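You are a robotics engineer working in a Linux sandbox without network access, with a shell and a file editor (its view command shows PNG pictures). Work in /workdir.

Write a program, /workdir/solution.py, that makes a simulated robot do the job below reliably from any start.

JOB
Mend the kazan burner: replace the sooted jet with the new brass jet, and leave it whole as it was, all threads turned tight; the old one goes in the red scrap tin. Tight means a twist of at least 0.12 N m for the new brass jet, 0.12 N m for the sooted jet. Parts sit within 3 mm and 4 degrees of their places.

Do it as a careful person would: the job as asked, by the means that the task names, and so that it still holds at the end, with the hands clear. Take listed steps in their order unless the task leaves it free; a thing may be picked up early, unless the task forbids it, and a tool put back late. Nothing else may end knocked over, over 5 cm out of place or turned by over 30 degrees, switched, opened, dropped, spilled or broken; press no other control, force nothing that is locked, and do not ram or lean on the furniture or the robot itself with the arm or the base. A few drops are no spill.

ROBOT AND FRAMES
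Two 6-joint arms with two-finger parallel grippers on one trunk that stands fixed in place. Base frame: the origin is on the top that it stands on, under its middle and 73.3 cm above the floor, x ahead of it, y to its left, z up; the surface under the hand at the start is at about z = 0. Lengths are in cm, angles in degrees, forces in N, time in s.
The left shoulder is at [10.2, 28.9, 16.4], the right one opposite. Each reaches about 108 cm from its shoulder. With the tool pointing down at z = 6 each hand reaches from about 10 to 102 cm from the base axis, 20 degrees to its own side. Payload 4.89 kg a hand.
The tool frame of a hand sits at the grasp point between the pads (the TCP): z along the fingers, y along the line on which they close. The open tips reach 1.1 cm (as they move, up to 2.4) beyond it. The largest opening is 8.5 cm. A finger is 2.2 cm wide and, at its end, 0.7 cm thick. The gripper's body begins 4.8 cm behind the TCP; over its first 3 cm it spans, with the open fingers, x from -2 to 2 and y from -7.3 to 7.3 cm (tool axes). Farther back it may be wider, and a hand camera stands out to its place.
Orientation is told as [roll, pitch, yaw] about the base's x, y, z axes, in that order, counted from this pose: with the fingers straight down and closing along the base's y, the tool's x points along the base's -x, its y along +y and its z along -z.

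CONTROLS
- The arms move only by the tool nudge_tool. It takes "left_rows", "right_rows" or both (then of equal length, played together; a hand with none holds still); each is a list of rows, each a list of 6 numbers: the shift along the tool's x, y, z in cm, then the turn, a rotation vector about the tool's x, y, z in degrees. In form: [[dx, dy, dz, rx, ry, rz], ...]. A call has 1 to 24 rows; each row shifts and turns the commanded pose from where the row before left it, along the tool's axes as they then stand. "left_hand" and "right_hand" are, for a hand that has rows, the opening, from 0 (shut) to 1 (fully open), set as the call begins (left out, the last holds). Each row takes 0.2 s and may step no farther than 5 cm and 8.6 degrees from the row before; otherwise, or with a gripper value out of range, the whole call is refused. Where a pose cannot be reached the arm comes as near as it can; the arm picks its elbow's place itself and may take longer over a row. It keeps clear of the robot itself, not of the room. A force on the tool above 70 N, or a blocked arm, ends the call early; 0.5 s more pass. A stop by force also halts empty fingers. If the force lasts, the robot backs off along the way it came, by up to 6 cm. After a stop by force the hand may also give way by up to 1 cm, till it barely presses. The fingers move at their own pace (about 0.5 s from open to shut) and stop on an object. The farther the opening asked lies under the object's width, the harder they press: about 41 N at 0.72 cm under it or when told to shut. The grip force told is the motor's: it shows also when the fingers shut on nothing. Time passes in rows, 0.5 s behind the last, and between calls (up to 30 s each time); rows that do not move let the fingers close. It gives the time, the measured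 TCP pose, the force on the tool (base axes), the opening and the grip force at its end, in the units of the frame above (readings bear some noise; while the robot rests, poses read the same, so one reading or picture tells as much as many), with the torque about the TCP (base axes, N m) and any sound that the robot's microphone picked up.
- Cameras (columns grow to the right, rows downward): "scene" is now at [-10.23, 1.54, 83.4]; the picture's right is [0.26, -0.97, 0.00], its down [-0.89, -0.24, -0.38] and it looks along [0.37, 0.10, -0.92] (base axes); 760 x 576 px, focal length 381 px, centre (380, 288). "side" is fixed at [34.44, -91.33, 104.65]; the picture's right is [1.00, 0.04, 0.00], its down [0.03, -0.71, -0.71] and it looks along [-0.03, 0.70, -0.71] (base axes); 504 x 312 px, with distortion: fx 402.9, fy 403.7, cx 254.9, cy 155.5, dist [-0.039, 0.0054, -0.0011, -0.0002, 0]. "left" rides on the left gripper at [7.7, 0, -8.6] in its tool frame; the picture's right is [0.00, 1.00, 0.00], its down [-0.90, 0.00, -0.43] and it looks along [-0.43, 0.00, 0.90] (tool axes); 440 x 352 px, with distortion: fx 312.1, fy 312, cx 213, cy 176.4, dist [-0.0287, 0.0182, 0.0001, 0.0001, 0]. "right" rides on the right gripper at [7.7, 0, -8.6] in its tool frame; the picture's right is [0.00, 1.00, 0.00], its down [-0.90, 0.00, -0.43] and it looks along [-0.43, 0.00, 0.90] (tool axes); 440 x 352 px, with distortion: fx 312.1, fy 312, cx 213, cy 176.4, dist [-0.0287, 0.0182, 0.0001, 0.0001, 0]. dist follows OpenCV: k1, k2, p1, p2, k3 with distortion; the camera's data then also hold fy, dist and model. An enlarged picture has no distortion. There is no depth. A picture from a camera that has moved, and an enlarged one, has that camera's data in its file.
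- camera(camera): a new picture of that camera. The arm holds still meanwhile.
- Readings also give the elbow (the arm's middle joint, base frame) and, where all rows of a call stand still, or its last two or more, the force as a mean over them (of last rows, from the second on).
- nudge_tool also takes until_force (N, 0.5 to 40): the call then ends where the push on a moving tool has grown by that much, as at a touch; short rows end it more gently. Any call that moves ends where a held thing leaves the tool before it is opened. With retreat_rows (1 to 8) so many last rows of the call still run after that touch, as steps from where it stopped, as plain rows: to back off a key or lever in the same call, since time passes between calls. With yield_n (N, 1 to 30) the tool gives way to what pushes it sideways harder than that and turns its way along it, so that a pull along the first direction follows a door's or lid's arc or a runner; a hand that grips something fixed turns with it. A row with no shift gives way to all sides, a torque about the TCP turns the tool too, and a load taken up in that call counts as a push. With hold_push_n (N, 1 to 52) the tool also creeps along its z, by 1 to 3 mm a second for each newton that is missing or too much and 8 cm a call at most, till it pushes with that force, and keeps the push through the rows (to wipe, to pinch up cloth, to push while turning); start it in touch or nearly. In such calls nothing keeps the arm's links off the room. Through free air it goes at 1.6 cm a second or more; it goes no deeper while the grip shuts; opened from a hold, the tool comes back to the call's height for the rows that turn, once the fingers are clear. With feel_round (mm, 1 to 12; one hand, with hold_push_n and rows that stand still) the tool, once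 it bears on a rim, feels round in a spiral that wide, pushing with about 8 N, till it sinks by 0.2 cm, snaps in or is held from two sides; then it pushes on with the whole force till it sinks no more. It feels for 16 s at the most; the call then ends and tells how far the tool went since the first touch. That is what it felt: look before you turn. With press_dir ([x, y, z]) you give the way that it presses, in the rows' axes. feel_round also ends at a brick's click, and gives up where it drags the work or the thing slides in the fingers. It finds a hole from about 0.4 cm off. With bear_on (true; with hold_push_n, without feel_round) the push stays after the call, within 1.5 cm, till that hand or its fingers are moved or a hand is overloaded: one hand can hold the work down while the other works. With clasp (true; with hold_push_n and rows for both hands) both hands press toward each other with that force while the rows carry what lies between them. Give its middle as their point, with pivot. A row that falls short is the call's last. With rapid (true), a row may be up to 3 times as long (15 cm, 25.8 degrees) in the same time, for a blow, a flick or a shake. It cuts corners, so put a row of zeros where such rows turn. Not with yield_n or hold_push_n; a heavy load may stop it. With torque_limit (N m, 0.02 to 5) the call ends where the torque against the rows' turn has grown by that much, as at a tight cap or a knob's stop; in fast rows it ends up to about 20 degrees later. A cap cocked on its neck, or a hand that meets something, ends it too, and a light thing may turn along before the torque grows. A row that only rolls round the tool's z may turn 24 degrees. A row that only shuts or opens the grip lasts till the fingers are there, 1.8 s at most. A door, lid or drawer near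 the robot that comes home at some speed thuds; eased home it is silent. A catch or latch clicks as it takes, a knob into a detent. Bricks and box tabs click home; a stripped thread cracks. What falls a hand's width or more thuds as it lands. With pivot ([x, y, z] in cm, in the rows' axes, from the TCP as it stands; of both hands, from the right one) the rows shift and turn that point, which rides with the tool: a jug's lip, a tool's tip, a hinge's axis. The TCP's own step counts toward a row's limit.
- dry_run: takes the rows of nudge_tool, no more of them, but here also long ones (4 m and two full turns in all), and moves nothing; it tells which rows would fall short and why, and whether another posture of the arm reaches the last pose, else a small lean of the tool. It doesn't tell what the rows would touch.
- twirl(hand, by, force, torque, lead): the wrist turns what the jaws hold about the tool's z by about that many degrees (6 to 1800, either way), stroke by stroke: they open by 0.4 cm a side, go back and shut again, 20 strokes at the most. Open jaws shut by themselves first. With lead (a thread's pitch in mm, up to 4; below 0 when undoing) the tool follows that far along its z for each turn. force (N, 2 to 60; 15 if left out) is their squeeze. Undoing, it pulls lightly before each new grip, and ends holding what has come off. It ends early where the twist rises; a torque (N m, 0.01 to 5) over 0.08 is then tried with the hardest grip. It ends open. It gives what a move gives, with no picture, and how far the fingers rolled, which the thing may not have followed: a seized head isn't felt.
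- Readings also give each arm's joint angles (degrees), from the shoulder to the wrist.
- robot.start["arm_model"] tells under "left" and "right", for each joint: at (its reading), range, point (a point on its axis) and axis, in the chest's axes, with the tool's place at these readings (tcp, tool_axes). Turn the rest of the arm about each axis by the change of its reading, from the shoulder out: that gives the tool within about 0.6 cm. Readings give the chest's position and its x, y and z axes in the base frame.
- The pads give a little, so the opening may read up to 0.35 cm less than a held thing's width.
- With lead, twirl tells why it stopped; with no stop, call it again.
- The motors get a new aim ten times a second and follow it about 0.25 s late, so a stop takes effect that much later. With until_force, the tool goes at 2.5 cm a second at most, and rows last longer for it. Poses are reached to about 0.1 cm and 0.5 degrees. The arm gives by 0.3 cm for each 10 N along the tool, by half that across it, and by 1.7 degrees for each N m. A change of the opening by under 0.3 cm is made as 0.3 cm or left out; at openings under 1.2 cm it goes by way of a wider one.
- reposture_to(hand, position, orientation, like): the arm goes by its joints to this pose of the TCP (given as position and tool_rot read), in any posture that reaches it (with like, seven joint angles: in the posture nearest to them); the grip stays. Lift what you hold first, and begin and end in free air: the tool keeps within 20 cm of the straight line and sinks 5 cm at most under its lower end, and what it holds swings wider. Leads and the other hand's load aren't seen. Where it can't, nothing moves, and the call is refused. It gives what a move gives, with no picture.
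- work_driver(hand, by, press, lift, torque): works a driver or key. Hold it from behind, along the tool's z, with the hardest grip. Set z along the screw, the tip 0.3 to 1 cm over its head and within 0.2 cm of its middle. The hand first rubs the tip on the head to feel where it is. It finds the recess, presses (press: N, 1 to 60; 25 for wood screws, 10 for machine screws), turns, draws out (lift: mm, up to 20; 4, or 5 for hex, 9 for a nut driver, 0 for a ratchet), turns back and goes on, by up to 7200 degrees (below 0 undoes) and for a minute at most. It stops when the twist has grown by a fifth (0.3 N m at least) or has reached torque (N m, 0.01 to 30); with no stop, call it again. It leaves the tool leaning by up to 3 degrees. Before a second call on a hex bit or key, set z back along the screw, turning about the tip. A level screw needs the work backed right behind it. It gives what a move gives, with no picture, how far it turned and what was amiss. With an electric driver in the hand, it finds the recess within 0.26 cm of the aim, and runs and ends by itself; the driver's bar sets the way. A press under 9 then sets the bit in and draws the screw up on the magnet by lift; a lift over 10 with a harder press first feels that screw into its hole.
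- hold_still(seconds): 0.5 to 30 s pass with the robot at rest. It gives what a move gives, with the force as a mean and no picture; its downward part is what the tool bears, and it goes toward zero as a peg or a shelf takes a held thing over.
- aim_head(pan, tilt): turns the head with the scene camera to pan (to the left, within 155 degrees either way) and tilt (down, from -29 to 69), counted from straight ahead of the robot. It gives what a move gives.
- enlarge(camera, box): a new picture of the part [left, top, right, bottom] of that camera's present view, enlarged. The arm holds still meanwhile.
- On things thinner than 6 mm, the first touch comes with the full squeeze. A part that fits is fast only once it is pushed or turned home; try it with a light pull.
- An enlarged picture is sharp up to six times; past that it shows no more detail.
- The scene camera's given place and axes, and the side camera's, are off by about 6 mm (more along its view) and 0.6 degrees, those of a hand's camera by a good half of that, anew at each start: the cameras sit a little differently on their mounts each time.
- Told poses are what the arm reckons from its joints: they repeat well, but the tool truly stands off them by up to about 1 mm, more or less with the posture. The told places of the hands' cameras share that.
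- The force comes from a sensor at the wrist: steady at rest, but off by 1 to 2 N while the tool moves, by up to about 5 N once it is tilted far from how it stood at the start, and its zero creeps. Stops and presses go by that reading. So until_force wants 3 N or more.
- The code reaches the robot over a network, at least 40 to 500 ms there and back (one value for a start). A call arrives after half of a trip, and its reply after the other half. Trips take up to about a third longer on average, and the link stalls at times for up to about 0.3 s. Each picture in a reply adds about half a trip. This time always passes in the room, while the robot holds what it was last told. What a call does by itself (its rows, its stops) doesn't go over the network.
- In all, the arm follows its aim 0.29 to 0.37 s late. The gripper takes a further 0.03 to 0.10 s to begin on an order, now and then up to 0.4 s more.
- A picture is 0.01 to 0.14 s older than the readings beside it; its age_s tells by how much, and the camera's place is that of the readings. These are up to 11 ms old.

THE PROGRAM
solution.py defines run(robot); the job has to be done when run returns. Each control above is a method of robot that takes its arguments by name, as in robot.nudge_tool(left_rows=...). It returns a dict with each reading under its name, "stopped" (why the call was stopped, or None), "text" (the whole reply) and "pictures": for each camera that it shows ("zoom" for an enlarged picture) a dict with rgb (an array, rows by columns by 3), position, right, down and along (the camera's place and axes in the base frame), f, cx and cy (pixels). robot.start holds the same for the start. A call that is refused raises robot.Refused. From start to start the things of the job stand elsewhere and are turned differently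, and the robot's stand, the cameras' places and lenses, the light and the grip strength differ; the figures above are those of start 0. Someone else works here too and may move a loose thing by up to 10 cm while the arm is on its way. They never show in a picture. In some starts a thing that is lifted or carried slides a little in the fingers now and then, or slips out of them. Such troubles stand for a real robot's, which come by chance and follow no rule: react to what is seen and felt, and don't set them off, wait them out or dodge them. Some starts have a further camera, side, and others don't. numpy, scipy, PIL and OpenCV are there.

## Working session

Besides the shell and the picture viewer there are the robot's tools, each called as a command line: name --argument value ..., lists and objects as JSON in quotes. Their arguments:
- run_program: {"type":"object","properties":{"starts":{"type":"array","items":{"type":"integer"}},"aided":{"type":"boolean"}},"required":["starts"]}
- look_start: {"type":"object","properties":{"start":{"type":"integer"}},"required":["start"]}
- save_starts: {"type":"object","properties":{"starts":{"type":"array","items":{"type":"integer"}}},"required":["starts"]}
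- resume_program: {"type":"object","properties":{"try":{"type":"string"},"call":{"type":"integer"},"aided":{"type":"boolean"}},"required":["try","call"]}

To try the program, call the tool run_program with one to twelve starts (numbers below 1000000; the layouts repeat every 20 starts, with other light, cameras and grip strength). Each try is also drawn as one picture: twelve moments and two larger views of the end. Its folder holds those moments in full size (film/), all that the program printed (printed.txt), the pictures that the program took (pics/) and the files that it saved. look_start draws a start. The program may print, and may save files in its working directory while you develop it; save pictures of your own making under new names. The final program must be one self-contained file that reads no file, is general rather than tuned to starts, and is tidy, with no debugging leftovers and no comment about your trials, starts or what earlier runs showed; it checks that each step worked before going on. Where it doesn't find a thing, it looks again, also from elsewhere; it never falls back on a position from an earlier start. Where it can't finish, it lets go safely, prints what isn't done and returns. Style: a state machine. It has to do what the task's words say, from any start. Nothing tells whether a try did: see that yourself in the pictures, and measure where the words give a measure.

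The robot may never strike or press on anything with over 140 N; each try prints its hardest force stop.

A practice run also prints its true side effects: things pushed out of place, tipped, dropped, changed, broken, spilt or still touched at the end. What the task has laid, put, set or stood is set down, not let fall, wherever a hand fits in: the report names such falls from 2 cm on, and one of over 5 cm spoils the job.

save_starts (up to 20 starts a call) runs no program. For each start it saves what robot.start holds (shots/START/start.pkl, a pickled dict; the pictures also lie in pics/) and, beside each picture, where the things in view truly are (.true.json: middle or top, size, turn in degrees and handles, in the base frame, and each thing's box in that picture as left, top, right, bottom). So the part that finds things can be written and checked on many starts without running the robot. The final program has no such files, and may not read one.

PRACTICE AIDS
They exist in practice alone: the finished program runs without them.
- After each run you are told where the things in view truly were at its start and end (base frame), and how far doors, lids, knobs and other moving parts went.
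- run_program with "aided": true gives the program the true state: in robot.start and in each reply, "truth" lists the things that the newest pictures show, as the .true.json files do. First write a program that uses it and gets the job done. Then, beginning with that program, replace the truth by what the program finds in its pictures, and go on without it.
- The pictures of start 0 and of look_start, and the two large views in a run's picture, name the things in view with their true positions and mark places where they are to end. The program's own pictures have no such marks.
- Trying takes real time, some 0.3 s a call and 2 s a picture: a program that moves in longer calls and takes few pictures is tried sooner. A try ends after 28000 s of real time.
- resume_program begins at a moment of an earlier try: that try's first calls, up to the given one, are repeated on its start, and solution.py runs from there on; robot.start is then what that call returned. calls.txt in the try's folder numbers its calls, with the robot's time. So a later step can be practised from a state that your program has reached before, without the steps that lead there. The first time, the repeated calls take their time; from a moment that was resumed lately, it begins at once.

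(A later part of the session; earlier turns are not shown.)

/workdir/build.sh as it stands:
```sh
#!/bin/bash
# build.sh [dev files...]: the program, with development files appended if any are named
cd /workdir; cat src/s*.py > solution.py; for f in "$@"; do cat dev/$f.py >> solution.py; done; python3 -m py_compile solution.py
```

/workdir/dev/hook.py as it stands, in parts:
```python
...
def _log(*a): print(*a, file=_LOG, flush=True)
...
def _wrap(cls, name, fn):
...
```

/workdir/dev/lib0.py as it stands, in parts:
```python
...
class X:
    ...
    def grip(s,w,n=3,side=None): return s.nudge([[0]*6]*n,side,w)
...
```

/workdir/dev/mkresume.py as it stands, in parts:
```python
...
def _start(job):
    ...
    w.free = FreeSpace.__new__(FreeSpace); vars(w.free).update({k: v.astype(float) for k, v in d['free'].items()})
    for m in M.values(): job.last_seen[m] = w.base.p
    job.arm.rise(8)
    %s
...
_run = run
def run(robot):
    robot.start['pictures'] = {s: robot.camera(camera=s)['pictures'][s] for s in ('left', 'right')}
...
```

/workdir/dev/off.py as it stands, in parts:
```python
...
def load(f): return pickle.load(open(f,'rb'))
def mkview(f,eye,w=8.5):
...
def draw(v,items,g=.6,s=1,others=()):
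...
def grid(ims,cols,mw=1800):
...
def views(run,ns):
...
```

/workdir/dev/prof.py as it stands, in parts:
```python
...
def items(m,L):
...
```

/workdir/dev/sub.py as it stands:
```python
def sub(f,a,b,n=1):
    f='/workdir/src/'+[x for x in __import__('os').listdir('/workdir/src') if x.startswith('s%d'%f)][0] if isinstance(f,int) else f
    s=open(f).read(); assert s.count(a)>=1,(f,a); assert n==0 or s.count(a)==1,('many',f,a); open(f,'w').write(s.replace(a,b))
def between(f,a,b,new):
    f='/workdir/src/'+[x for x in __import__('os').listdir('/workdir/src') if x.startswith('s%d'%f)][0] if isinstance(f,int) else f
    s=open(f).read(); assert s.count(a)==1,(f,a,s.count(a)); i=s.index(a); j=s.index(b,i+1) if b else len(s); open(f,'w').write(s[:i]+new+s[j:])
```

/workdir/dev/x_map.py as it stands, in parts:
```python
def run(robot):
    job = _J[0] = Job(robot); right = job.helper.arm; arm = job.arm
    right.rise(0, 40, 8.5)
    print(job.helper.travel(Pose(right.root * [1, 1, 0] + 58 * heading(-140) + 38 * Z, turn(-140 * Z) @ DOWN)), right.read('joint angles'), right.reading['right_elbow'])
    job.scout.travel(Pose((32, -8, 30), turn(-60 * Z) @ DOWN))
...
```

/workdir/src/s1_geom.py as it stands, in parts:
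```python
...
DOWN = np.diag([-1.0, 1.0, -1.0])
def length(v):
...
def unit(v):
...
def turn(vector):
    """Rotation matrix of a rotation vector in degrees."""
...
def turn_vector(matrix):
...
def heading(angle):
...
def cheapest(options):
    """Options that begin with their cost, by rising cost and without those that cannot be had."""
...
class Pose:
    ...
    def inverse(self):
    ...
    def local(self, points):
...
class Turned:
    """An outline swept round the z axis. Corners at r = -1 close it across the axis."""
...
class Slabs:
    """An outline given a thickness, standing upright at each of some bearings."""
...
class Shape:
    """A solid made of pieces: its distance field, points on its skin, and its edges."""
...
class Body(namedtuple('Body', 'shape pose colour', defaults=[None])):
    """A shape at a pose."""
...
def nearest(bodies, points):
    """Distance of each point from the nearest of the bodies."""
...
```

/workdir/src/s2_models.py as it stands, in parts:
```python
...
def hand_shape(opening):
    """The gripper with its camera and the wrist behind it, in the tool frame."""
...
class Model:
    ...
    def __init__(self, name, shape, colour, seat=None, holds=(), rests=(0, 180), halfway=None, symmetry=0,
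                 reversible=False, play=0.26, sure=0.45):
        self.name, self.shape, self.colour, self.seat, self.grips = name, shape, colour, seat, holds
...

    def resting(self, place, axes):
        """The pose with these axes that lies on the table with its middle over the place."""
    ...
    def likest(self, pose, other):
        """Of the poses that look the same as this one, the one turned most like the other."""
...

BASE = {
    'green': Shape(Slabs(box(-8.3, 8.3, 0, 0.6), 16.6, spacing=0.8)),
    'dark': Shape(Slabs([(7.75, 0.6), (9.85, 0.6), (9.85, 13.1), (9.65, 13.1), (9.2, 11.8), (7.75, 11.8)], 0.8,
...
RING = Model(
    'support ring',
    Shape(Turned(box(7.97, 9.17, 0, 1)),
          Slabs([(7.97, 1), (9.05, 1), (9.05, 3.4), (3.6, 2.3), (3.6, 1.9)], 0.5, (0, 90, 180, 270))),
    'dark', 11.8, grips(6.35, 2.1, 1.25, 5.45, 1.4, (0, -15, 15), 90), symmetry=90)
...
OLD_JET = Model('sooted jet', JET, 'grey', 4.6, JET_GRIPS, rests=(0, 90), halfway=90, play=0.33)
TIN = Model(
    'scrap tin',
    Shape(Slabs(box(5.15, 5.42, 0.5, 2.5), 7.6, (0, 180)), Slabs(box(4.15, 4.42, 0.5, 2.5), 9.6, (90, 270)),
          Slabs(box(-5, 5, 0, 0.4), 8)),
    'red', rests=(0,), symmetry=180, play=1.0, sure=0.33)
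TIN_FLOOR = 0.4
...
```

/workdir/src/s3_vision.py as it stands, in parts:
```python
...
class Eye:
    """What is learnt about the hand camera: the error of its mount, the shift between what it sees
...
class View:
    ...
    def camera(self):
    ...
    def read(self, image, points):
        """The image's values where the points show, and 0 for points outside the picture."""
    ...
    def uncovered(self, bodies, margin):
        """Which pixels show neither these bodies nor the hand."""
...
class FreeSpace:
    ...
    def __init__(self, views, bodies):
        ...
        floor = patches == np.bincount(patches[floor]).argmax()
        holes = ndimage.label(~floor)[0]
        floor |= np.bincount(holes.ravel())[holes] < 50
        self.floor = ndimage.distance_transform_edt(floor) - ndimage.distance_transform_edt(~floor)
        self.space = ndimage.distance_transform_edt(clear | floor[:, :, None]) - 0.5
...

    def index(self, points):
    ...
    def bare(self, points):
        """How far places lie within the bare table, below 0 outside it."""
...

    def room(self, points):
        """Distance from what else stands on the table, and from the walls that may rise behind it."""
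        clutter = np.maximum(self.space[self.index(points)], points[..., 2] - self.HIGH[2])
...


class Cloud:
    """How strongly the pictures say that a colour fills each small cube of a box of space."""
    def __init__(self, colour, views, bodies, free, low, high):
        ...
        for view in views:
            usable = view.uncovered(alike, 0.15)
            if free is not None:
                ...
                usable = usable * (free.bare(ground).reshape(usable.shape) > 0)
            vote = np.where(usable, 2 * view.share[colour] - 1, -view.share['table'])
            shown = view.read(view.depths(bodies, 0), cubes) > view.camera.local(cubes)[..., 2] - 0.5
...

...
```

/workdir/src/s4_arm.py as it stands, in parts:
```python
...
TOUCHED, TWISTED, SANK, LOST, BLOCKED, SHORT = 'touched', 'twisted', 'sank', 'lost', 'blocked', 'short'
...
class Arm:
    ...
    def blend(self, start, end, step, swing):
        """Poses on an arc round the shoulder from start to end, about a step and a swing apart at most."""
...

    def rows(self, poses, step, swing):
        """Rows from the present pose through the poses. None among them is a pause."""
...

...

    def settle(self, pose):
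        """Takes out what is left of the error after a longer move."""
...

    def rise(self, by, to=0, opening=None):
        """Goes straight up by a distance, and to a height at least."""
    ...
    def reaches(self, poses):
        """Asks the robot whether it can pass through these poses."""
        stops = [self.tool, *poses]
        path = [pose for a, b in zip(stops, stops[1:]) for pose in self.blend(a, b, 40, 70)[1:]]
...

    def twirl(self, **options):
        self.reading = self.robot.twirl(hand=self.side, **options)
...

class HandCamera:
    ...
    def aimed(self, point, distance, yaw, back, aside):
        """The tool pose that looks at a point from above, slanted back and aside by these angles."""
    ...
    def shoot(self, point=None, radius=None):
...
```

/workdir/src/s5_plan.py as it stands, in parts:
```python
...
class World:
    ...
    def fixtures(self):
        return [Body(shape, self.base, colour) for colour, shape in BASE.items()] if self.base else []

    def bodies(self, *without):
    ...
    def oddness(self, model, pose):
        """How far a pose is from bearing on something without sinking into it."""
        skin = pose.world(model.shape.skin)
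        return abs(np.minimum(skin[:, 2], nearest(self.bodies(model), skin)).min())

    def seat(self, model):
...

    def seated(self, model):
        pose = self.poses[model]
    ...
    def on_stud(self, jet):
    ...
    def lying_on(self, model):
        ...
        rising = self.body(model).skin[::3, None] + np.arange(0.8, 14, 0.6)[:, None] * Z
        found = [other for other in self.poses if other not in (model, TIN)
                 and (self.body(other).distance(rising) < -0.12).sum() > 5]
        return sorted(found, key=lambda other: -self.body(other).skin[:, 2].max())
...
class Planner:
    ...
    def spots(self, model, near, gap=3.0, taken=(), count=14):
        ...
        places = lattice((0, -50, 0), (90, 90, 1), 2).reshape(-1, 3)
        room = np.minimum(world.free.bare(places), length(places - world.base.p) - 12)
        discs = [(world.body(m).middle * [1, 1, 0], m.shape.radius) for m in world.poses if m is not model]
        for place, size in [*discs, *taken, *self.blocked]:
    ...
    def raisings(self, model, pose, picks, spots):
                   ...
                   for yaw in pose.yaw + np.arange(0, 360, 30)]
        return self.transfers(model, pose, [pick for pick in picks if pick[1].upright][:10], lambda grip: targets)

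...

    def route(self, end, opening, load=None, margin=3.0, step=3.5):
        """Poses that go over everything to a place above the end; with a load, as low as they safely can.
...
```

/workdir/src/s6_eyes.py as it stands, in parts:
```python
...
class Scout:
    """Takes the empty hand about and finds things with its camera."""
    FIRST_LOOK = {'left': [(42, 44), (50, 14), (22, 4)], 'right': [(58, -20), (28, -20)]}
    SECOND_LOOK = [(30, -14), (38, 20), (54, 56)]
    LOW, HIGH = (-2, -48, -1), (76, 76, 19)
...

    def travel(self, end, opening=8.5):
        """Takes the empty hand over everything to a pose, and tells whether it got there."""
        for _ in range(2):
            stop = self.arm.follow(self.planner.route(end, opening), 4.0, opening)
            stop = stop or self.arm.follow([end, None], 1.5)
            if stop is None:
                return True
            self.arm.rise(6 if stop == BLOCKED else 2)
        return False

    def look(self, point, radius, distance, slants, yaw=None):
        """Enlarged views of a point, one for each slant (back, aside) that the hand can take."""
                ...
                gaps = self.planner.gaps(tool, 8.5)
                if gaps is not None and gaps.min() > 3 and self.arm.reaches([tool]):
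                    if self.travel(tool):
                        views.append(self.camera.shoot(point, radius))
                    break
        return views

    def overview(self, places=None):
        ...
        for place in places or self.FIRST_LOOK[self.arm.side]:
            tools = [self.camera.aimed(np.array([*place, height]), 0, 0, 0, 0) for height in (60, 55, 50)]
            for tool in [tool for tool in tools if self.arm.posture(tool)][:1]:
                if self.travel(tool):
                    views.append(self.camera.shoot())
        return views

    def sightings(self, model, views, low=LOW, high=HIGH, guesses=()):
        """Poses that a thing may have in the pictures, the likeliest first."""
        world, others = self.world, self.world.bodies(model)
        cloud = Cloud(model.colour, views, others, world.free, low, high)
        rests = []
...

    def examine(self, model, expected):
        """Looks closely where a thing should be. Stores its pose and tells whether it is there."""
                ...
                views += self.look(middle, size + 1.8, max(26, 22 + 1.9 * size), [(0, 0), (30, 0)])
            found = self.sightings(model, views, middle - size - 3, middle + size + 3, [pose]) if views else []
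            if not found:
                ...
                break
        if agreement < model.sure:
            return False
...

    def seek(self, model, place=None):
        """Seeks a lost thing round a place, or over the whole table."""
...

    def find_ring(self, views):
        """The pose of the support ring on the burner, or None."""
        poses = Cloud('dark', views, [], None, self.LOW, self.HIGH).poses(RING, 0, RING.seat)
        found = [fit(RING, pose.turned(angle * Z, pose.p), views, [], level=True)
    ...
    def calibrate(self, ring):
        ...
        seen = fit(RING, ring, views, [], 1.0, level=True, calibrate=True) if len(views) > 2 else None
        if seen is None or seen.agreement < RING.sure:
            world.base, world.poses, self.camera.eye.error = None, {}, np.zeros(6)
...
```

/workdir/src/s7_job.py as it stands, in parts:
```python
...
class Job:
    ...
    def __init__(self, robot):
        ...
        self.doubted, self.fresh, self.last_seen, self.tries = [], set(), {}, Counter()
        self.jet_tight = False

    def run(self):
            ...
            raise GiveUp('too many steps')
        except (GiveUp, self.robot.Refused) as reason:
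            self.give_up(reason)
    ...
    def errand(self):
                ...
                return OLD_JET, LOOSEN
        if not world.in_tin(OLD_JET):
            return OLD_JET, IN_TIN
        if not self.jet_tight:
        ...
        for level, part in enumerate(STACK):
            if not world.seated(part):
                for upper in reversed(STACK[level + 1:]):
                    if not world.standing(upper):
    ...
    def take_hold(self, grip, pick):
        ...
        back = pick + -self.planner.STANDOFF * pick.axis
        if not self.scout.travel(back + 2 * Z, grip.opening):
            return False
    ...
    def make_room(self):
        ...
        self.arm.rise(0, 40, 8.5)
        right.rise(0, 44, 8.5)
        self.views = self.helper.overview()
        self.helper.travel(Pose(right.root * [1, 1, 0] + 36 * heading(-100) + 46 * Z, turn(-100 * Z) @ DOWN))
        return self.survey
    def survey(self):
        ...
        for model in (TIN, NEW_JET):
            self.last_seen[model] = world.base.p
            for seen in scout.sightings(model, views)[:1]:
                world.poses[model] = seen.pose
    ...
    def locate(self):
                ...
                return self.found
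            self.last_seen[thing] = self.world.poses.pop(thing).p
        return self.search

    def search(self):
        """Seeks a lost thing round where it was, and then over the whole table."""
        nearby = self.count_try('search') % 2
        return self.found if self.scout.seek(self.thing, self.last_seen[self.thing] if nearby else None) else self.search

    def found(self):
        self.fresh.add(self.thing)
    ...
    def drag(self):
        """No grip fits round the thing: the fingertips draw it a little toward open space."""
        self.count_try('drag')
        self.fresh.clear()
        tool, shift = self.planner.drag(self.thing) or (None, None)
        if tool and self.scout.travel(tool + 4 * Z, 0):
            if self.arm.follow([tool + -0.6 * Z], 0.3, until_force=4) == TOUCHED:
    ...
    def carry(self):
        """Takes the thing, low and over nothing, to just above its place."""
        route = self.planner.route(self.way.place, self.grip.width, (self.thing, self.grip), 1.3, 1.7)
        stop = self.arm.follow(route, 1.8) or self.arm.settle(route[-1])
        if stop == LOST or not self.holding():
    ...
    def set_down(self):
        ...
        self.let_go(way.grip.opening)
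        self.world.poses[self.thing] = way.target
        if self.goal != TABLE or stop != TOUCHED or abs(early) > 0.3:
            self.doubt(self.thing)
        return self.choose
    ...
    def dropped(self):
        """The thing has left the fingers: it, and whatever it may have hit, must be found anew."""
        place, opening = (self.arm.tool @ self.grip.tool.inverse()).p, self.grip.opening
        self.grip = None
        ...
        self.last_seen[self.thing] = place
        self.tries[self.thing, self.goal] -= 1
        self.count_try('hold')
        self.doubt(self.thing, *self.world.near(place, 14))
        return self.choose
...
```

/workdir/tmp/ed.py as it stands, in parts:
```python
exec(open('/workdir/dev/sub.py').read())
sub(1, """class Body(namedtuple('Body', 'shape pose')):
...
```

```bash
cd /workdir && cat > tmp/d.py <<'E'
exec(open('dev/off.py').read())
M=Shape(Turned([(-1,0),(5.2,0),(5.2,4),(3.5,5),(3.5,9),(-1,9)],1.2),Slabs([(-11,8.5),(8,8.5),(8,11.5),(1.5,11.5),(-4,30),(-8,30),(-2.5,11.5),(-11,11.5)],4.6,spacing=1.2))
vs=views('037_start16',[41,42,43])+views('037_start11',[0,3])
ims=[draw(v,[(M,Pose())]) for v in vs]
for s in (12,13,6):
    p=load('shots/%d/start.pkl'%s)['pictures']['side']; p=dict(p,tcp=(np.array([0,0,500.]),np.eye(3)))
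    v=mkview(p,Eye()); ims.append(cv2.resize(draw(v,[(M,Pose())],s=1),(568,352)))
grid(ims,3)
E
python3 tmp/d.py
```

```text
(no output)
```

View /workdir/tmp/a.png

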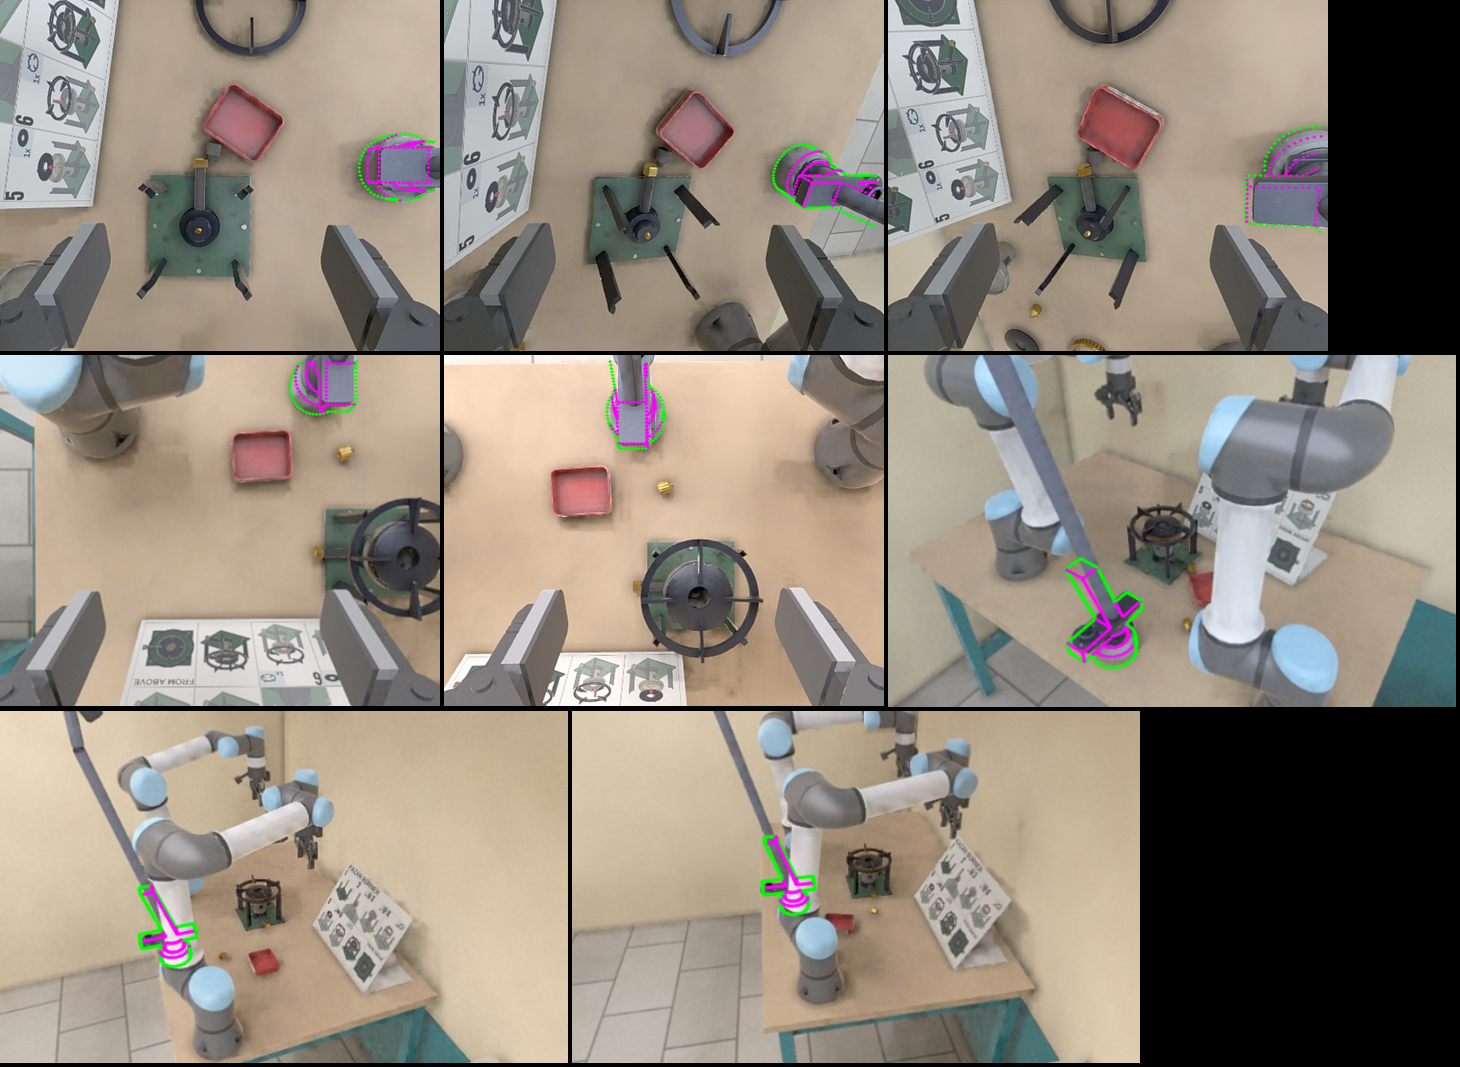

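```bash
cd /workdir && cp -r src tmp/src_037 && python3 - <<'E'
exec(open('/workdir/dev/sub.py').read())
# models
sub(2,"BASE = {\n","""MAST = Body(Shape(Turned([(-1, 0), (5.2, 0), (5.2, 4), (3.5, 5), (3.5, 9), (-1, 9)], 1.2),
                  Slabs([(-11, 8), (8, 8), (8, 11.5), (1.5, 11.5), (-4, 30), (-8, 30), (-2.5, 11.5), (-11, 11.5)],
                        4.6, spacing=1.2)), Pose(), 'dark')
BASE = {
""")
sub(2,"reversible=False, play=0.26, sure=0.45):","reversible=False, play=0.26, sure=0.58):")
sub(2,"play=1.0, sure=0.33)","play=1.0, sure=0.4)")
# vision
between(3,"        holes = ndimage.label(~floor)[0]","        self.floor = ndimage","        floor |= ndimage.binary_closing(floor, iterations=3)\n")
sub(3,'''    def room(self, points):
        """Distance from what else stands''','''    def in_sight(self, view):
        """Which pixels of a view look down on the bare table, past all else that stands there."""
        rays = view.rays(np.mgrid[:view.size[1], :view.size[0]][::-1].reshape(2, -1).T)
        fall = rays / np.minimum(rays[:, 2:], -0.01)
        clear = self.bare(view.camera.p - fall * view.camera.p[2]) > 0
        for height in np.arange(4, min(self.HIGH[2] - 2, view.camera.p[2]), 4):
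            clear &= self.space[self.index(view.camera.p + fall * (height - view.camera.p[2]))] > 0
        return clear.reshape(view.size[::-1])

    def room(self, points):
        """Distance from what else stands''')
between(3,"            usable = view.uncovered(alike, 0.15)","            vote = np.where","            usable = view.uncovered(alike, 0.15) & (free.in_sight(view) if free else True)\n")
# arm
between(4,"    def rows(self, poses, step, swing):","    def settle(",'''    def steps(self, poses, step):
        """The way from the present pose through these poses, row by row. None among them is a pause."""
        steps = [self.tool]
        for pose in poses:
            here = steps[-1]
            move = here.inverse() @ (pose or here)
            vector = turn_vector(move.R)
            count = max(1, int(np.ceil(max(length(move.p) / step, length(vector) / self.ROW_TURN) - 1e-6)))
            steps += [here @ Pose(part * move.p, turn(part * vector)) for part in np.arange(1, count + 1) / count]
        return steps

    @staticmethod
    def rows(steps):
        moves = [a.inverse() @ b for a, b in zip(steps, steps[1:])]
        return [[round(float(value), 5) for value in (*move.p, *turn_vector(move.R))] for move in moves]

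    def play(self, rows, opening=None, **options):
        """Plays rows and tells why they stopped, or None."""
        if opening is not None:
            options[f'{self.side}_hand'] = min(1.0, opening / 8.5)
        self.reading = self.robot.nudge_tool(**{f'{self.side}_rows': rows}, **options)
        reason = self.reading['stopped']
        kinds = (('left the tool', LOST), ('torque', TWISTED), ('it sank', SANK), ('as much as was asked', TOUCHED))
        return next((kind for words, kind in kinds if words in reason), BLOCKED) if reason else None

    def follow(self, poses, step, opening=None, **options):
        """Moves through the poses and tells why it did not get to the last, or None."""
        steps = self.steps(poses, step)
        for first in range(0, len(steps) - 1, self.ROWS):
            part = steps[first:first + self.ROWS + 1]
            stop = self.play(self.rows(part), opening, **options)
            miss = self.tool.inverse() @ part[-1]
            if stop or length(miss.p) > 0.9 + 0.2 * step or length(turn_vector(miss.R)) > 5:
                return stop or SHORT
        return None

''')
between(4,"        stops = [self.tool, *poses]","    def twirl(",'''        stops = [self.tool, *filter(None, poses)]
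        path = stops[:1] + [pose for a, b in zip(stops, stops[1:]) for pose in self.blend(a, b, 40, 70)[1:]]
        kept = np.unique(np.linspace(1, len(path) - 1, self.ROWS).round().astype(int))
        rows = self.rows([path[k] for k in (0, *kept)])
        return 'fall short' not in self.robot.dry_run(**{f'{self.side}_rows': rows})['text']

''')
# world, planner
sub(5,"        return [Body(shape, self.base, colour) for colour, shape in BASE.items()] if self.base else []",
"        return [MAST] + [Body(shape, self.base, colour) for colour, shape in BASE.items() if self.base]")
sub(5,'''        """How far a pose is from bearing on something without sinking into it."""
        skin = pose.world(model.shape.skin)
        return abs(np.minimum(skin[:, 2], nearest(self.bodies(model), skin)).min())
''','''        """How far a pose is from bearing on something without sinking into it, or from the open table."""
        skin = pose.world(model.shape.skin)
        astray = -self.free.bare(skin.mean(0)) if self.free else 0
        return max(astray, abs(np.minimum(skin[:, 2], nearest(self.bodies(model), skin)).min()))
''')
sub(5,"        found = [other for other in self.poses if other not in (model, TIN)\n","        found = [other for other in self.poses if other not in (model, TIN) and not self.on_stud(other)\n")
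sub(5,"        room = np.minimum(world.free.bare(places), length(places - world.base.p) - 12)\n","        room = np.min([world.free.bare(places), length(places - world.base.p) - 12, length(places) - 9], axis=0)\n")
sub(5,"        return self.transfers(model, pose, [pick for pick in picks if pick[1].upright][:10], lambda grip: targets)",
"""        leans = {grip.lean for _, grip in picks if grip.upright}
        best = [pick for lean in leans for pick in [pick for pick in picks if pick[1].lean == lean][:8]]
        return self.transfers(model, pose, best, lambda grip: targets)""")
between(5,"    def route(self, end, opening",None,'''    def detour(self, end, opening, load, bulge):
        """A route that bulges sideways by so much and climbs over what is in its way, as (cost, poses)."""
        start, step, margin = self.arm.tool, *((1.7, 1.3) if load else (3.5, 3.0))
        poses = self.arm.blend(start, end, step, self.arm.ROW_TURN * 0.95)
        side = bulge * unit(np.cross(Z, end.p - start.p))
        poses = [pose + side * np.sin(angle) for pose, angle in zip(poses, np.linspace(0, np.pi, len(poses)))]
        points, without = hand_shape(opening).skin, ()
        floors = np.array([pose.p[2] for pose in poses])
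        if load:
            points, without = np.vstack([points, load[1].tool.local(load[0].shape.skin)]), (load[0],)
            floors[1:-1] = floors.min()
        safe = np.array([self.lowest(pose, points, floor, margin, without) for pose, floor in zip(poses, floors)])
        heights = np.minimum(np.maximum.accumulate(safe), np.maximum.accumulate(safe[::-1])[::-1])
        heights = ndimage.maximum_filter1d(heights, 3)
        path = [pose + (height - pose.p[2]) * Z for pose, height in zip(poses, heights)]
        postures = [self.arm.posture(pose) for pose in path[1:-1]]
        tight = sum(posture is None or self.world.room(posture.links, *without).min() < self.arm.LINK_RADIUS
                    for posture in postures)
        pause = [None] * int(heights[0] > start.p[2] + 0.5)
        return (50 * tight + (heights.mean() + heights.max() + 0.25 * abs(bulge) if load else 0),
                path[:1] + pause + path[1:] + [None, end + (safe[-1] - end.p[2]) * Z])

    def route(self, end, opening, load=None):
        """Poses that the arm can follow to a place above the end, or None; with a load, as low as may be.

        load is the thing held and its grip.
        """
        def options():
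            direct = self.detour(end, opening, load, 0)
            if direct[0] < 15:
                yield direct
            far = length((end.p - self.arm.tool.p)[:2]) > 12
            yield from cheapest([direct] + [self.detour(end, opening, load, b) for b in (-10, 10, -20, 20) if far])

        return next((poses for _, poses in options() if self.arm.reaches(poses + [end])), None)
''')
# eyes
sub(6,"FIRST_LOOK = {'left': [(42, 44), (50, 14), (22, 4)], 'right': [(58, -20), (28, -20)]}","FIRST_LOOK = {'left': [(42, 44), (48, 14), (22, 4)], 'right': [(48, -20), (26, -20)]}")
sub(6,"SECOND_LOOK = [(30, -14), (38, 20), (54, 56)]","SECOND_LOOK = [(26, -20), (44, -10), (36, 24), (48, 54)]")
between(6,"    def travel(self","    def look(",'''    def travel(self, end, opening=8.5):
        """Takes the empty hand over everything to a pose, and tells why it did not get there, or None."""
        route = self.planner.route(end, opening)
        if route is None:
            return SHORT
        stop = self.arm.follow(route, 4.0, opening) or self.arm.follow([end, None], 1.5)
        if stop == BLOCKED:
            self.arm.rise(6)
        return stop

''')
sub(6,'''                if gaps is not None and gaps.min() > 3 and self.arm.reaches([tool]):
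                    if self.travel(tool):
                        views.append(self.camera.shoot(point, radius))
                    break
''','''                stop = self.travel(tool) if gaps is not None and gaps.min() > 3 else SHORT
                if stop is None:
                    views.append(self.camera.shoot(point, radius))
                if stop != SHORT:
                    break
''')
sub(6,'''            tools = [self.camera.aimed(np.array([*place, height]), 0, 0, 0, 0) for height in (60, 55, 50)]
            for tool in [tool for tool in tools if self.arm.posture(tool)][:1]:
                if self.travel(tool):
                    views.append(self.camera.shoot())
''','''            tools = [self.camera.aimed(np.array([*place, height]), 0, 0, 0, 0) for height in (60, 55, 50)]
            if any(self.arm.posture(tool) and self.travel(tool) is None for tool in tools):
                views.append(self.camera.shoot())
''')
sub(6,'''        world, others = self.world, self.world.bodies(model)
''','''        if not views:
            return []
        world, others = self.world, self.world.bodies(model)
''')
sub(6,"def examine(self, model, expected):","def examine(self, model, expected, leniency=0.0):")
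sub(6,"middle + size + 3, [pose]) if views else []","middle + size + 3, [pose])")
sub(6,"        if agreement < model.sure:","        if agreement < model.sure - leniency:")
between(6,"    def seek(self","    def find_ring",'''    def seek(self, model, guess, widely, leniency):
        """Seeks a lost thing round the pose where it may be, or over the whole table."""
        if widely:
            views, box = self.overview() + self.overview(self.SECOND_LOOK), (self.LOW, self.HIGH)
        else:
            views = self.look(guess.p * [1, 1, 0], 30, 52, [(0, 0), (24, 22), (24, -22)])
            box = (*(guess.p[:2] - 28), self.LOW[2]), (*(guess.p[:2] + 28), self.HIGH[2])
        found = self.sightings(model, views, *box, [guess])
        for _ in range(3):
            if found and self.examine(model, found[0].pose, leniency):
                return True
            found = [seen for seen in found if length(seen.pose.p - found[0].pose.p) > 4]
        return False

''')
sub(6,"        poses = Cloud('dark', views, [], None, self.LOW, self.HIGH).poses(RING, 0, RING.seat)","        poses = Cloud('dark', views, [MAST], None, self.LOW, self.HIGH).poses(RING, 0, RING.seat) if views else []")
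sub(6,"seen.agreement < RING.sure:","seen.agreement < 0.45:")
# job
sub(7,"        if not self.scout.travel(back + 2 * Z, grip.opening):","        if self.scout.travel(back + 2 * Z, grip.opening):")
sub(7,"        if tool and self.scout.travel(tool + 4 * Z, 0):","        if tool and self.scout.travel(tool + 4 * Z, 0) is None:")
sub(7,'''        right.rise(0, 44, 8.5)
''','''        right.rise(0, 40, 8.5)
''')
sub(7,"36 * heading(-100) + 46 * Z, turn(-100 * Z) @ DOWN))","58 * heading(-140) + 40 * Z, turn(-140 * Z) @ DOWN))")
sub(7,"            self.last_seen[model] = world.base.p\n","            self.last_seen[model] = world.base\n")
sub(7,"self.world.poses.pop(thing).p\n","self.world.poses.pop(thing)\n")
between(7,"        nearby = self.count_try('search') % 2","    def found",'''        failures = self.count_try('search') - 1
        seen = self.scout.seek(self.thing, self.last_seen[self.thing], failures % 2, 0.025 * failures)
        return self.found if seen else self.search

''')
sub(7,'''(self.thing, self.grip), 1.3, 1.7)
        stop = self.arm.follow(route, 1.8) or self.arm.settle(route[-1])''','''(self.thing, self.grip))
        stop = (self.arm.follow(route, 1.8) or self.arm.settle(route[-1])) if route else SHORT''')
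between(7,"        place, opening = (self.arm.tool @","        self.tries[self.thing, self.goal] -= 1",'''        landing = self.world.landing(self.thing, self.arm.tool @ self.grip.tool.inverse())
        self.arm.rise(10, opening=self.grip.opening)
        self.grip = None
        self.world.poses.pop(self.thing)
        self.last_seen[self.thing] = landing
        self.fallen.add(self.thing)
''')
sub(7,"*self.world.near(place, 14))","*self.world.near(landing.p, 14))")
sub(5,"    def seated(self, model):",'''    def landing(self, model, pose):
        """Where a thing would come to rest if it fell straight down from a pose."""
        if length((pose.p - self.base.p)[:2]) < 2 and pose.tilt < 20:
            return model.likest(self.seat(model), pose)
        return model.resting(pose.world(model.shape.middle), pose.R)

    def seated(self, model):''')
sub(7,"        self.jet_tight = False\n","        self.fallen, self.jet_tight = set(), False\n")
sub(7,"        if not world.in_tin(OLD_JET):\n            return","        if not world.in_tin(OLD_JET) or OLD_JET in self.fallen:\n            return")
sub(7,"            if not world.seated(part):\n","            if not world.seated(part) or part in self.fallen:\n")
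sub(7,"        self.world.poses[self.thing] = way.target\n","        self.world.poses[self.thing] = way.target\n        self.fallen.discard(self.thing)\n")
sub(7,"        except (GiveUp, self.robot.Refused) as reason:","        except Exception as reason:")
E
sed -i "s/for m in M.values(): job.last_seen\[m\] = w.base.p/for m in M.values(): job.last_seen[m] = w.base/" dev/mkresume.py
python3 - <<'E'
exec(open('/workdir/dev/sub.py').read())
f='/workdir/dev/hook.py'
sub(f,"def run(robot):","""def _give(old, job, reason):
    _log('give_up', repr(reason), traceback.format_exc()[-900:] if not isinstance(reason, GiveUp) else ''); return old(job, reason)
_wrap(Job, 'give_up', _give)
def run(robot):""")
E
./build.sh hook; python3 dev/t6.py 037_start16 "sooted jet" 41 42 43
```

```text
[30.1 -2.2  1.2] 90
2.944251537322998
[29.71 -3.66  1.25] tilt 92.5 yaw 81.4 ag 0.65 su 0.37 odd 0.03 [-0.17  0.02 -0.02]
[29.7  -3.65  1.22] tilt 92.0 yaw 81.0 ag 0.64 su 0.36 odd 0.03 [-0.16  0.03 -0.03]
[29.69 -3.63  1.19] tilt 91.0 yaw 159.0 ag 0.61 su 0.33 odd 0.02 [-0.16  0.05 -0.03]
[29.86 -2.52 -0.14] tilt 1.7 yaw 88.2 ag 0.60 su 0.21 odd 0.18 [-0.26 -0.36  0.16]
[29.88 -2.77 -0.1 ] tilt 7.0 yaw 87.9 ag 0.61 su 0.21 odd 0.24 [-0.28 -0.4   0.19]
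[30.38 -1.5   0.31] tilt 43.1 yaw 145.6 ag 0.60 su 0.24 odd 0.50 [-0.17 -0.22  0.21]
[29.79 -2.95 -0.41] tilt 18.8 yaw 45.0 ag 0.60 su 0.28 odd 0.79 [-0.27 -0.27 -0.19]
[29.87 -2.58  1.82] tilt 179.0 yaw -122.3 ag 0.60 su 0.31 odd 1.18 [-0.24 -0.4  -0.88]
```

```bash
cd /workdir && python3 - <<'E'
exec(open('/workdir/dev/sub.py').read())
sub(7,"        self.count_try('drag')\n","        self.count_try('drag')\n        self.fallen.discard(self.thing)\n")
E
./build.sh hook
```

```text
(no output)
```

run_program --starts '[7,11,14,15,16,17,0,1,8,18,19,9]' --aided true

```text
start 7: the program ran to its end; ended at 1094 s after 478 calls; force stops 0; side effects: none; picture: runs/039_start7/film.png
truly, at the start (base frame, cm): burner head middle [32.0, 10.0, 6.9], turned -90.0 degrees; brass flame ring middle [32.0, 10.0, 10.9], turned -90.0 degrees; flame cap middle [32.0, 10.0, 11.8], turned -90.0 degrees; kazan support ring middle [32.0, 10.0, 13.5], turned -90.0 degrees; new brass jet middle [33.5, -21.9, 1.2], turned -52.0 degrees; gorelka scrap top [30.7, -10.4, 0.4], turned -97.0 degrees; leaflet middle [48.8, -22.5, 13.3], turned -87.0 degrees; red scrap tin middle [30.7, -10.4, 1.3], turned -97.0 degrees
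truly, at the end (base frame, cm): burner head middle [41.0, 11.8, 4.4], turned -107.0 degrees; brass flame ring middle [62.0, 6.1, 0.9], turned -89.0 degrees; flame cap middle [37.9, 59.9, 0.7], turned -91.0 degrees; kazan support ring middle [12.1, -24.1, 1.7], turned -90.0 degrees; new brass jet middle [32.0, 10.0, 6.1], turned 64.0 degrees; sooted jet middle [30.7, -10.5, 1.9], turned -61.0 degrees; gorelka scrap top [30.7, -10.4, 0.4], turned -97.0 degrees
Stopped (burner head: no success with "the table"). Not done: the burner head is not in its place; the flame ring is not in its place; the flame cap is not in its place; the support ring is not in its place.

start 11: the program ran to its end; ended at 947 s after 494 calls; force stops 0; side effects: none; picture: runs/039_start11/film.png
truly, at the start (base frame, cm): burner head middle [32.0, 10.0, 6.9], turned -90.0 degrees; brass flame ring middle [32.0, 10.0, 10.9], turned -90.0 degrees; flame cap middle [32.0, 10.0, 11.8], turned -90.0 degrees; kazan support ring middle [32.0, 10.0, 13.5], turned -90.0 degrees; new brass jet middle [13.0, 5.3, 1.2], turned 107.0 degrees; gorelka scrap top [13.7, -10.9, 0.4], turned 93.0 degrees; leaflet middle [54.5, -13.0, 13.3], turned -90.0 degrees
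truly, at the end (base frame, cm): burner head middle [58.0, 22.0, 3.9], turned -90.0 degrees; brass flame ring middle [32.1, -16.1, 0.9], turned -92.0 degrees; flame cap middle [38.0, 57.9, 0.7], turned -90.0 degrees; kazan support ring middle [59.9, 47.9, 1.7], turned -90.0 degrees; new brass jet middle [48.0, 36.0, 1.5], turned -165.0 degrees; sooted jet middle [42.0, 28.0, 1.5], turned -170.0 degrees; gorelka scrap top [13.7, -10.9, 0.4], turned 93.0 degrees
Stopped (sooted jet: no success with "the tin"). Not done: the new jet is not tight on the burner; the old jet is not in the tin; the burner head is not in its place; the flame ring is not in its place; the flame cap is not in its place; the support ring is not in its place.

start 14: the program ran to its end; ended at 340 s after 263 calls; force stops 0; side effects: none; picture: runs/039_start14/film.png
truly, at the start (base frame, cm): burner head middle [32.0, 10.0, 6.9], turned -90.0 degrees; brass flame ring middle [32.0, 10.0, 10.9], turned -90.0 degrees; flame cap middle [32.0, 10.0, 11.8], turned -90.0 degrees; kazan support ring middle [32.0, 10.0, 13.5], turned -90.0 degrees; new brass jet middle [25.2, -11.4, 1.2], turned 130.0 degrees; gorelka scrap top [12.9, -4.0, 0.4], turned 88.0 degrees; leaflet middle [57.8, -6.3, 13.3], turned -90.0 degrees
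truly, at the end (base frame, cm): burner head middle [32.0, 10.0, 6.9], turned -90.0 degrees; brass flame ring middle [32.0, 10.0, 10.9], turned -90.0 degrees; flame cap middle [32.0, 10.0, 11.8], turned -90.0 degrees; kazan support ring middle [32.0, 10.0, 13.5], turned -90.0 degrees; new brass jet middle [30.1, -20.0, 1.2], turned 120.0 degrees; gorelka scrap top [12.9, -4.0, 0.4], turned 88.0 degrees; leaflet middle [57.8, -6.3, 13.3], turned -90.0 degrees
Stopped (new brass jet: no success with "the table"). Not done: the new jet is not tight on the burner; the old jet is not in the tin.

start 15: the program ran to its end; ended at 1032 s after 486 calls; force stops 0; side effects: none; picture: runs/039_start15/film.png
truly, at the start (base frame, cm): burner head middle [32.0, 10.0, 6.9], turned -90.0 degrees; brass flame ring middle [32.0, 10.0, 10.9], turned -90.0 degrees; flame cap middle [32.0, 10.0, 11.8], turned -90.0 degrees; kazan support ring middle [32.0, 10.0, 13.5], turned -90.0 degrees; new brass jet middle [32.0, -8.8, 1.2], turned -95.0 degrees; gorelka scrap top [14.1, -8.9, 0.4], turned -26.0 degrees; leaflet middle [52.8, -5.9, 13.3], turned -90.0 degrees
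truly, at the end (base frame, cm): burner head middle [54.0, 36.1, 3.9], turned -89.0 degrees; brass flame ring middle [24.1, -26.0, 0.9], turned -90.0 degrees; flame cap middle [32.5, 27.2, 0.7], turned -87.0 degrees; kazan support ring middle [34.0, 60.0, 1.7], turned -90.0 degrees; new brass jet middle [32.0, -14.0, 1.5], turned -128.0 degrees; sooted jet middle [39.9, 41.9, 1.5], turned -152.0 degrees; gorelka scrap top [14.1, -8.9, 0.4], turned -26.0 degrees
Stopped (sooted jet: no success with "the tin"). Not done: the new jet is not tight on the burner; the old jet is not in the tin; the burner head is not in its place; the flame ring is not in its place; the flame cap is not in its place; the support ring is not in its place.

start 16: the program ran to its end; ended at 995 s after 430 calls; force stops 1, the hardest at 70 N; side effects: none; picture: runs/039_start16/film.png
truly, at the start (base frame, cm): burner head middle [32.0, 10.0, 6.9], turned -90.0 degrees; brass flame ring middle [32.0, 10.0, 10.9], turned -90.0 degrees; flame cap middle [32.0, 10.0, 11.8], turned -90.0 degrees; kazan support ring middle [32.0, 10.0, 13.5], turned -90.0 degrees; new brass jet middle [14.8, -2.3, 1.2], turned -162.0 degrees; gorelka scrap top [25.3, -6.7, 0.4], turned -35.0 degrees; leaflet middle [57.3, -15.0, 13.3], turned -96.0 degrees
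truly, at the end (base frame, cm): burner head middle [32.0, 10.0, 6.9], turned -88.0 degrees; brass flame ring middle [32.0, 10.0, 10.9], turned -91.0 degrees; flame cap middle [32.0, 9.9, 11.8], turned -91.0 degrees; kazan support ring middle [32.0, 10.1, 13.5], turned -90.0 degrees; new brass jet middle [32.0, 10.0, 6.1], turned -75.0 degrees; sooted jet middle [25.4, -6.6, 1.9], turned -30.0 degrees; gorelka scrap top [25.3, -6.7, 0.4], turned -35.0 degrees; red scrap tin middle [25.3, -6.7, 1.3], turned -35.0 degrees; leaflet middle [57.3, -15.0, 13.3], turned -96.0 degrees
The burner is whole again with the new jet tight, and the old jet is in the tin.

start 17: the program ran to its end; ended at 960 s after 475 calls; force stops 0; side effects: none; picture: runs/039_start17/film.png
truly, at the start (base frame, cm): burner head middle [37.0, 15.0, 6.9], turned -90.0 degrees; brass flame ring middle [37.0, 15.0, 10.9], turned -90.0 degrees; flame cap middle [37.0, 15.0, 11.8], turned -90.0 degrees; kazan support ring middle [37.0, 15.0, 13.5], turned -90.0 degrees; new brass jet middle [19.1, -2.4, 1.2], turned 170.0 degrees; gorelka scrap top [25.5, -12.0, 0.4], turned 76.0 degrees; leaflet middle [64.3, -7.3, 13.3], turned -86.0 degrees; red scrap tin middle [25.5, -12.0, 1.3], turned 76.0 degrees
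truly, at the end (base frame, cm): burner head middle [61.9, 30.3, 3.9], turned -85.0 degrees; brass flame ring middle [50.0, 48.0, 0.9], turned -91.0 degrees; flame cap middle [41.0, 31.4, 0.7], turned -88.0 degrees; kazan support ring middle [35.9, 66.0, 1.7], turned -90.0 degrees; new brass jet middle [18.0, 3.9, 1.2], turned -146.0 degrees; gorelka scrap top [25.5, -12.0, 0.4], turned 76.0 degrees; red scrap tin middle [25.5, -12.0, 1.3], turned 76.0 degrees
Stopped (new brass jet: no success with "the table"). Not done: the new jet is not tight on the burner; the burner head is not in its place; the flame ring is not in its place; the flame cap is not in its place; the support ring is not in its place.

start 0: the program ran to its end; ended at 953 s after 455 calls; force stops 0; side effects: none; picture: runs/039_start0/film.png
truly, at the start (base frame, cm): burner head middle [37.0, 15.0, 6.9], turned -90.0 degrees; brass flame ring middle [37.0, 15.0, 10.9], turned -90.0 degrees; flame cap middle [37.0, 15.0, 11.8], turned -90.0 degrees; kazan support ring middle [37.0, 15.0, 13.5], turned -90.0 degrees; new brass jet middle [20.9, -0.3, 1.2], turned 26.0 degrees; gorelka scrap top [28.2, -11.5, 0.4], turned 38.0 degrees; leaflet middle [52.6, -19.4, 13.3], turned -106.0 degrees; red scrap tin middle [28.2, -11.5, 1.3], turned 38.0 degrees
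truly, at the end (base frame, cm): burner head middle [37.0, 14.9, 6.9], turned -90.0 degrees; brass flame ring middle [37.0, 15.0, 10.9], turned -90.0 degrees; flame cap middle [36.9, 14.9, 11.8], turned -91.0 degrees; kazan support ring middle [37.1, 15.0, 13.5], turned -90.0 degrees; new brass jet middle [37.0, 15.0, 6.1], turned -100.0 degrees; sooted jet middle [28.3, -11.5, 1.9], turned 10.0 degrees; gorelka scrap top [28.2, -11.5, 0.4], turned 38.0 degrees; red scrap tin middle [28.2, -11.5, 1.3], turned 38.0 degrees; leaflet middle [52.6, -19.4, 13.3], turned -106.0 degrees
The burner is whole again with the new jet tight, and the old jet is in the tin.

start 1: the program ran to its end; ended at 1125 s after 626 calls; force stops 0; side effects: none; picture: runs/039_start1/film.png
truly, at the start (base frame, cm): burner head middle [37.0, 15.0, 6.9], turned -90.0 degrees; brass flame ring middle [37.0, 15.0, 10.9], turned -90.0 degrees; flame cap middle [37.0, 15.0, 11.8], turned -90.0 degrees; kazan support ring middle [37.0, 15.0, 13.5], turned -90.0 degrees; new brass jet middle [25.0, 0.0, 1.2], turned -105.0 degrees; gorelka scrap top [29.0, -15.0, 0.4], turned -90.0 degrees; leaflet middle [60.0, -19.1, 13.3], turned -84.0 degrees; red scrap tin middle [29.0, -15.0, 1.3], turned -90.0 degrees
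truly, at the end (base frame, cm): burner head middle [56.1, 40.0, 3.9], turned -90.0 degrees; brass flame ring middle [64.1, 15.9, 0.9], turned -91.0 degrees; flame cap middle [38.1, 57.9, 0.7], turned -89.0 degrees; kazan support ring middle [8.0, -22.1, 1.7], turned -90.0 degrees; new brass jet middle [22.0, -0.1, 1.5], turned -44.0 degrees; sooted jet middle [52.1, 3.7, 1.2], turned -50.0 degrees; gorelka scrap top [29.0, -15.0, 0.4], turned -90.0 degrees; red scrap tin middle [29.0, -15.0, 1.3], turned -90.0 degrees
Stopped (sooted jet: no success with "the tin"). Not done: the new jet is not tight on the burner; the old jet is not in the tin; the burner head is not in its place; the flame ring is not in its place; the flame cap is not in its place; the support ring is not in its place.

start 8: the program ran to its end; ended at 960 s after 481 calls; force stops 0; side effects: none; picture: runs/039_start8/film.png
truly, at the start (base frame, cm): burner head middle [37.0, 15.0, 6.9], turned -90.0 degrees; brass flame ring middle [37.0, 15.0, 10.9], turned -90.0 degrees; flame cap middle [37.0, 15.0, 11.8], turned -90.0 degrees; kazan support ring middle [37.0, 15.0, 13.5], turned -90.0 degrees; new brass jet middle [23.5, 10.2, 1.2], turned -19.0 degrees; gorelka scrap top [29.0, -15.0, 0.4], turned -90.0 degrees; leaflet middle [65.4, -3.5, 13.3], turned -90.0 degrees; red scrap tin middle [29.0, -15.0, 1.3], turned -90.0 degrees
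truly, at the end (base frame, cm): burner head middle [37.0, 15.1, 6.9], turned -76.0 degrees; brass flame ring middle [37.0, 15.0, 10.9], turned 1.0 degrees; flame cap middle [37.0, 14.9, 11.8], turned -90.0 degrees; kazan support ring middle [37.1, 15.0, 13.5], turned -90.0 degrees; new brass jet middle [37.0, 15.0, 6.1], turned -132.0 degrees; sooted jet middle [29.0, -15.0, 1.9], turned -74.0 degrees; gorelka scrap top [29.0, -15.0, 0.4], turned -90.0 degrees; red scrap tin middle [29.0, -15.0, 1.3], turned -90.0 degrees
The burner is whole again with the new jet tight, and the old jet is in the tin.

start 18: the program ran to its end; ended at 930 s after 434 calls; force stops 0; side effects: none; picture: runs/039_start18/film.png
truly, at the start (base frame, cm): burner head middle [37.0, 15.0, 6.9], turned -90.0 degrees; brass flame ring middle [37.0, 15.0, 10.9], turned -90.0 degrees; flame cap middle [37.0, 15.0, 11.8], turned -90.0 degrees; kazan support ring middle [37.0, 15.0, 13.5], turned -90.0 degrees; new brass jet middle [19.5, -10.4, 1.2], turned 177.0 degrees; gorelka scrap top [34.0, -4.0, 0.4], turned -86.0 degrees; leaflet middle [61.0, -0.6, 13.3], turned -99.0 degrees; red scrap tin middle [34.0, -4.0, 1.3], turned -86.0 degrees
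truly, at the end (base frame, cm): burner head middle [37.0, 15.0, 6.9], turned -89.0 degrees; brass flame ring middle [36.9, 15.0, 10.9], turned -90.0 degrees; flame cap middle [37.0, 15.1, 11.8], turned -88.0 degrees; kazan support ring middle [36.9, 15.1, 13.5], turned -90.0 degrees; new brass jet middle [37.0, 15.0, 6.1], turned -103.0 degrees; sooted jet middle [34.0, -4.1, 1.9], turned -68.0 degrees; gorelka scrap top [34.0, -4.0, 0.4], turned -86.0 degrees; red scrap tin middle [34.0, -4.0, 1.3], turned -86.0 degrees; leaflet middle [61.0, -0.6, 13.3], turned -99.0 degrees
The burner is whole again with the new jet tight, and the old jet is in the tin.

start 19: the program ran to its end; ended at 913 s after 456 calls; force stops 0; side effects: none; picture: runs/039_start19/film.png
truly, at the start (base frame, cm): burner head middle [32.0, 10.0, 6.9], turned -90.0 degrees; brass flame ring middle [32.0, 10.0, 10.9], turned -90.0 degrees; flame cap middle [32.0, 10.0, 11.8], turned -90.0 degrees; kazan support ring middle [32.0, 10.0, 13.5], turned -90.0 degrees; new brass jet middle [41.7, -8.4, 1.2], turned -108.0 degrees; gorelka scrap top [12.4, -9.5, 0.4], turned 99.0 degrees; leaflet middle [60.8, -6.9, 13.3], turned -91.0 degrees
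truly, at the end (base frame, cm): burner head middle [41.9, 35.9, 3.9], turned -89.0 degrees; brass flame ring middle [59.9, 48.0, 0.9], turned -89.0 degrees; flame cap middle [62.0, 24.0, 0.7], turned -90.0 degrees; kazan support ring middle [21.9, -31.9, 1.7], turned -90.0 degrees; new brass jet middle [32.0, -16.0, 1.5], turned -169.0 degrees; gorelka scrap top [12.4, -9.5, 0.4], turned 99.0 degrees; red scrap tin middle [12.4, -9.5, 1.3], turned 99.0 degrees
Stopped (sooted jet: no success with "the tin"). Not done: the new jet is not tight on the burner; the old jet is not in the tin; the burner head is not in its place; the flame ring is not in its place; the flame cap is not in its place; the support ring is not in its place.

start 9: the program ran to its end; ended at 904 s after 486 calls; force stops 0; side effects: none; picture: runs/039_start9/film.png
truly, at the start (base frame, cm): burner head middle [32.0, 10.0, 6.9], turned -90.0 degrees; brass flame ring middle [32.0, 10.0, 10.9], turned -90.0 degrees; flame cap middle [32.0, 10.0, 11.8], turned -90.0 degrees; kazan support ring middle [32.0, 10.0, 13.5], turned -90.0 degrees; new brass jet middle [9.5, -3.7, 1.2], turned 35.0 degrees; sooted jet middle [32.0, 10.0, 6.1], turned -90.0 degrees; gorelka scrap top [22.2, -9.8, 0.4], turned 55.0 degrees; leaflet middle [56.6, -15.7, 13.3], turned -86.0 degrees; red scrap tin middle [22.2, -9.8, 1.3], turned 55.0 degrees
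truly, at the end (base frame, cm): burner head middle [58.0, 20.0, 3.9], turned -90.0 degrees; brass flame ring middle [40.0, 32.1, 0.9], turned -90.0 degrees; flame cap middle [60.1, 50.0, 0.7], turned -90.0 degrees; kazan support ring middle [32.0, -29.9, 1.7], turned -90.0 degrees; new brass jet middle [52.1, 38.1, 1.5], turned 171.0 degrees; sooted jet middle [42.1, 50.0, 1.5], turned 32.0 degrees; gorelka scrap top [22.2, -9.8, 0.4], turned 55.0 degrees
Stopped (sooted jet: no success with "the tin"). Not done: the new jet is not tight on the burner; the old jet is not in the tin; the burner head is not in its place; the flame ring is not in its place; the flame cap is not in its place; the support ring is not in its place.
```

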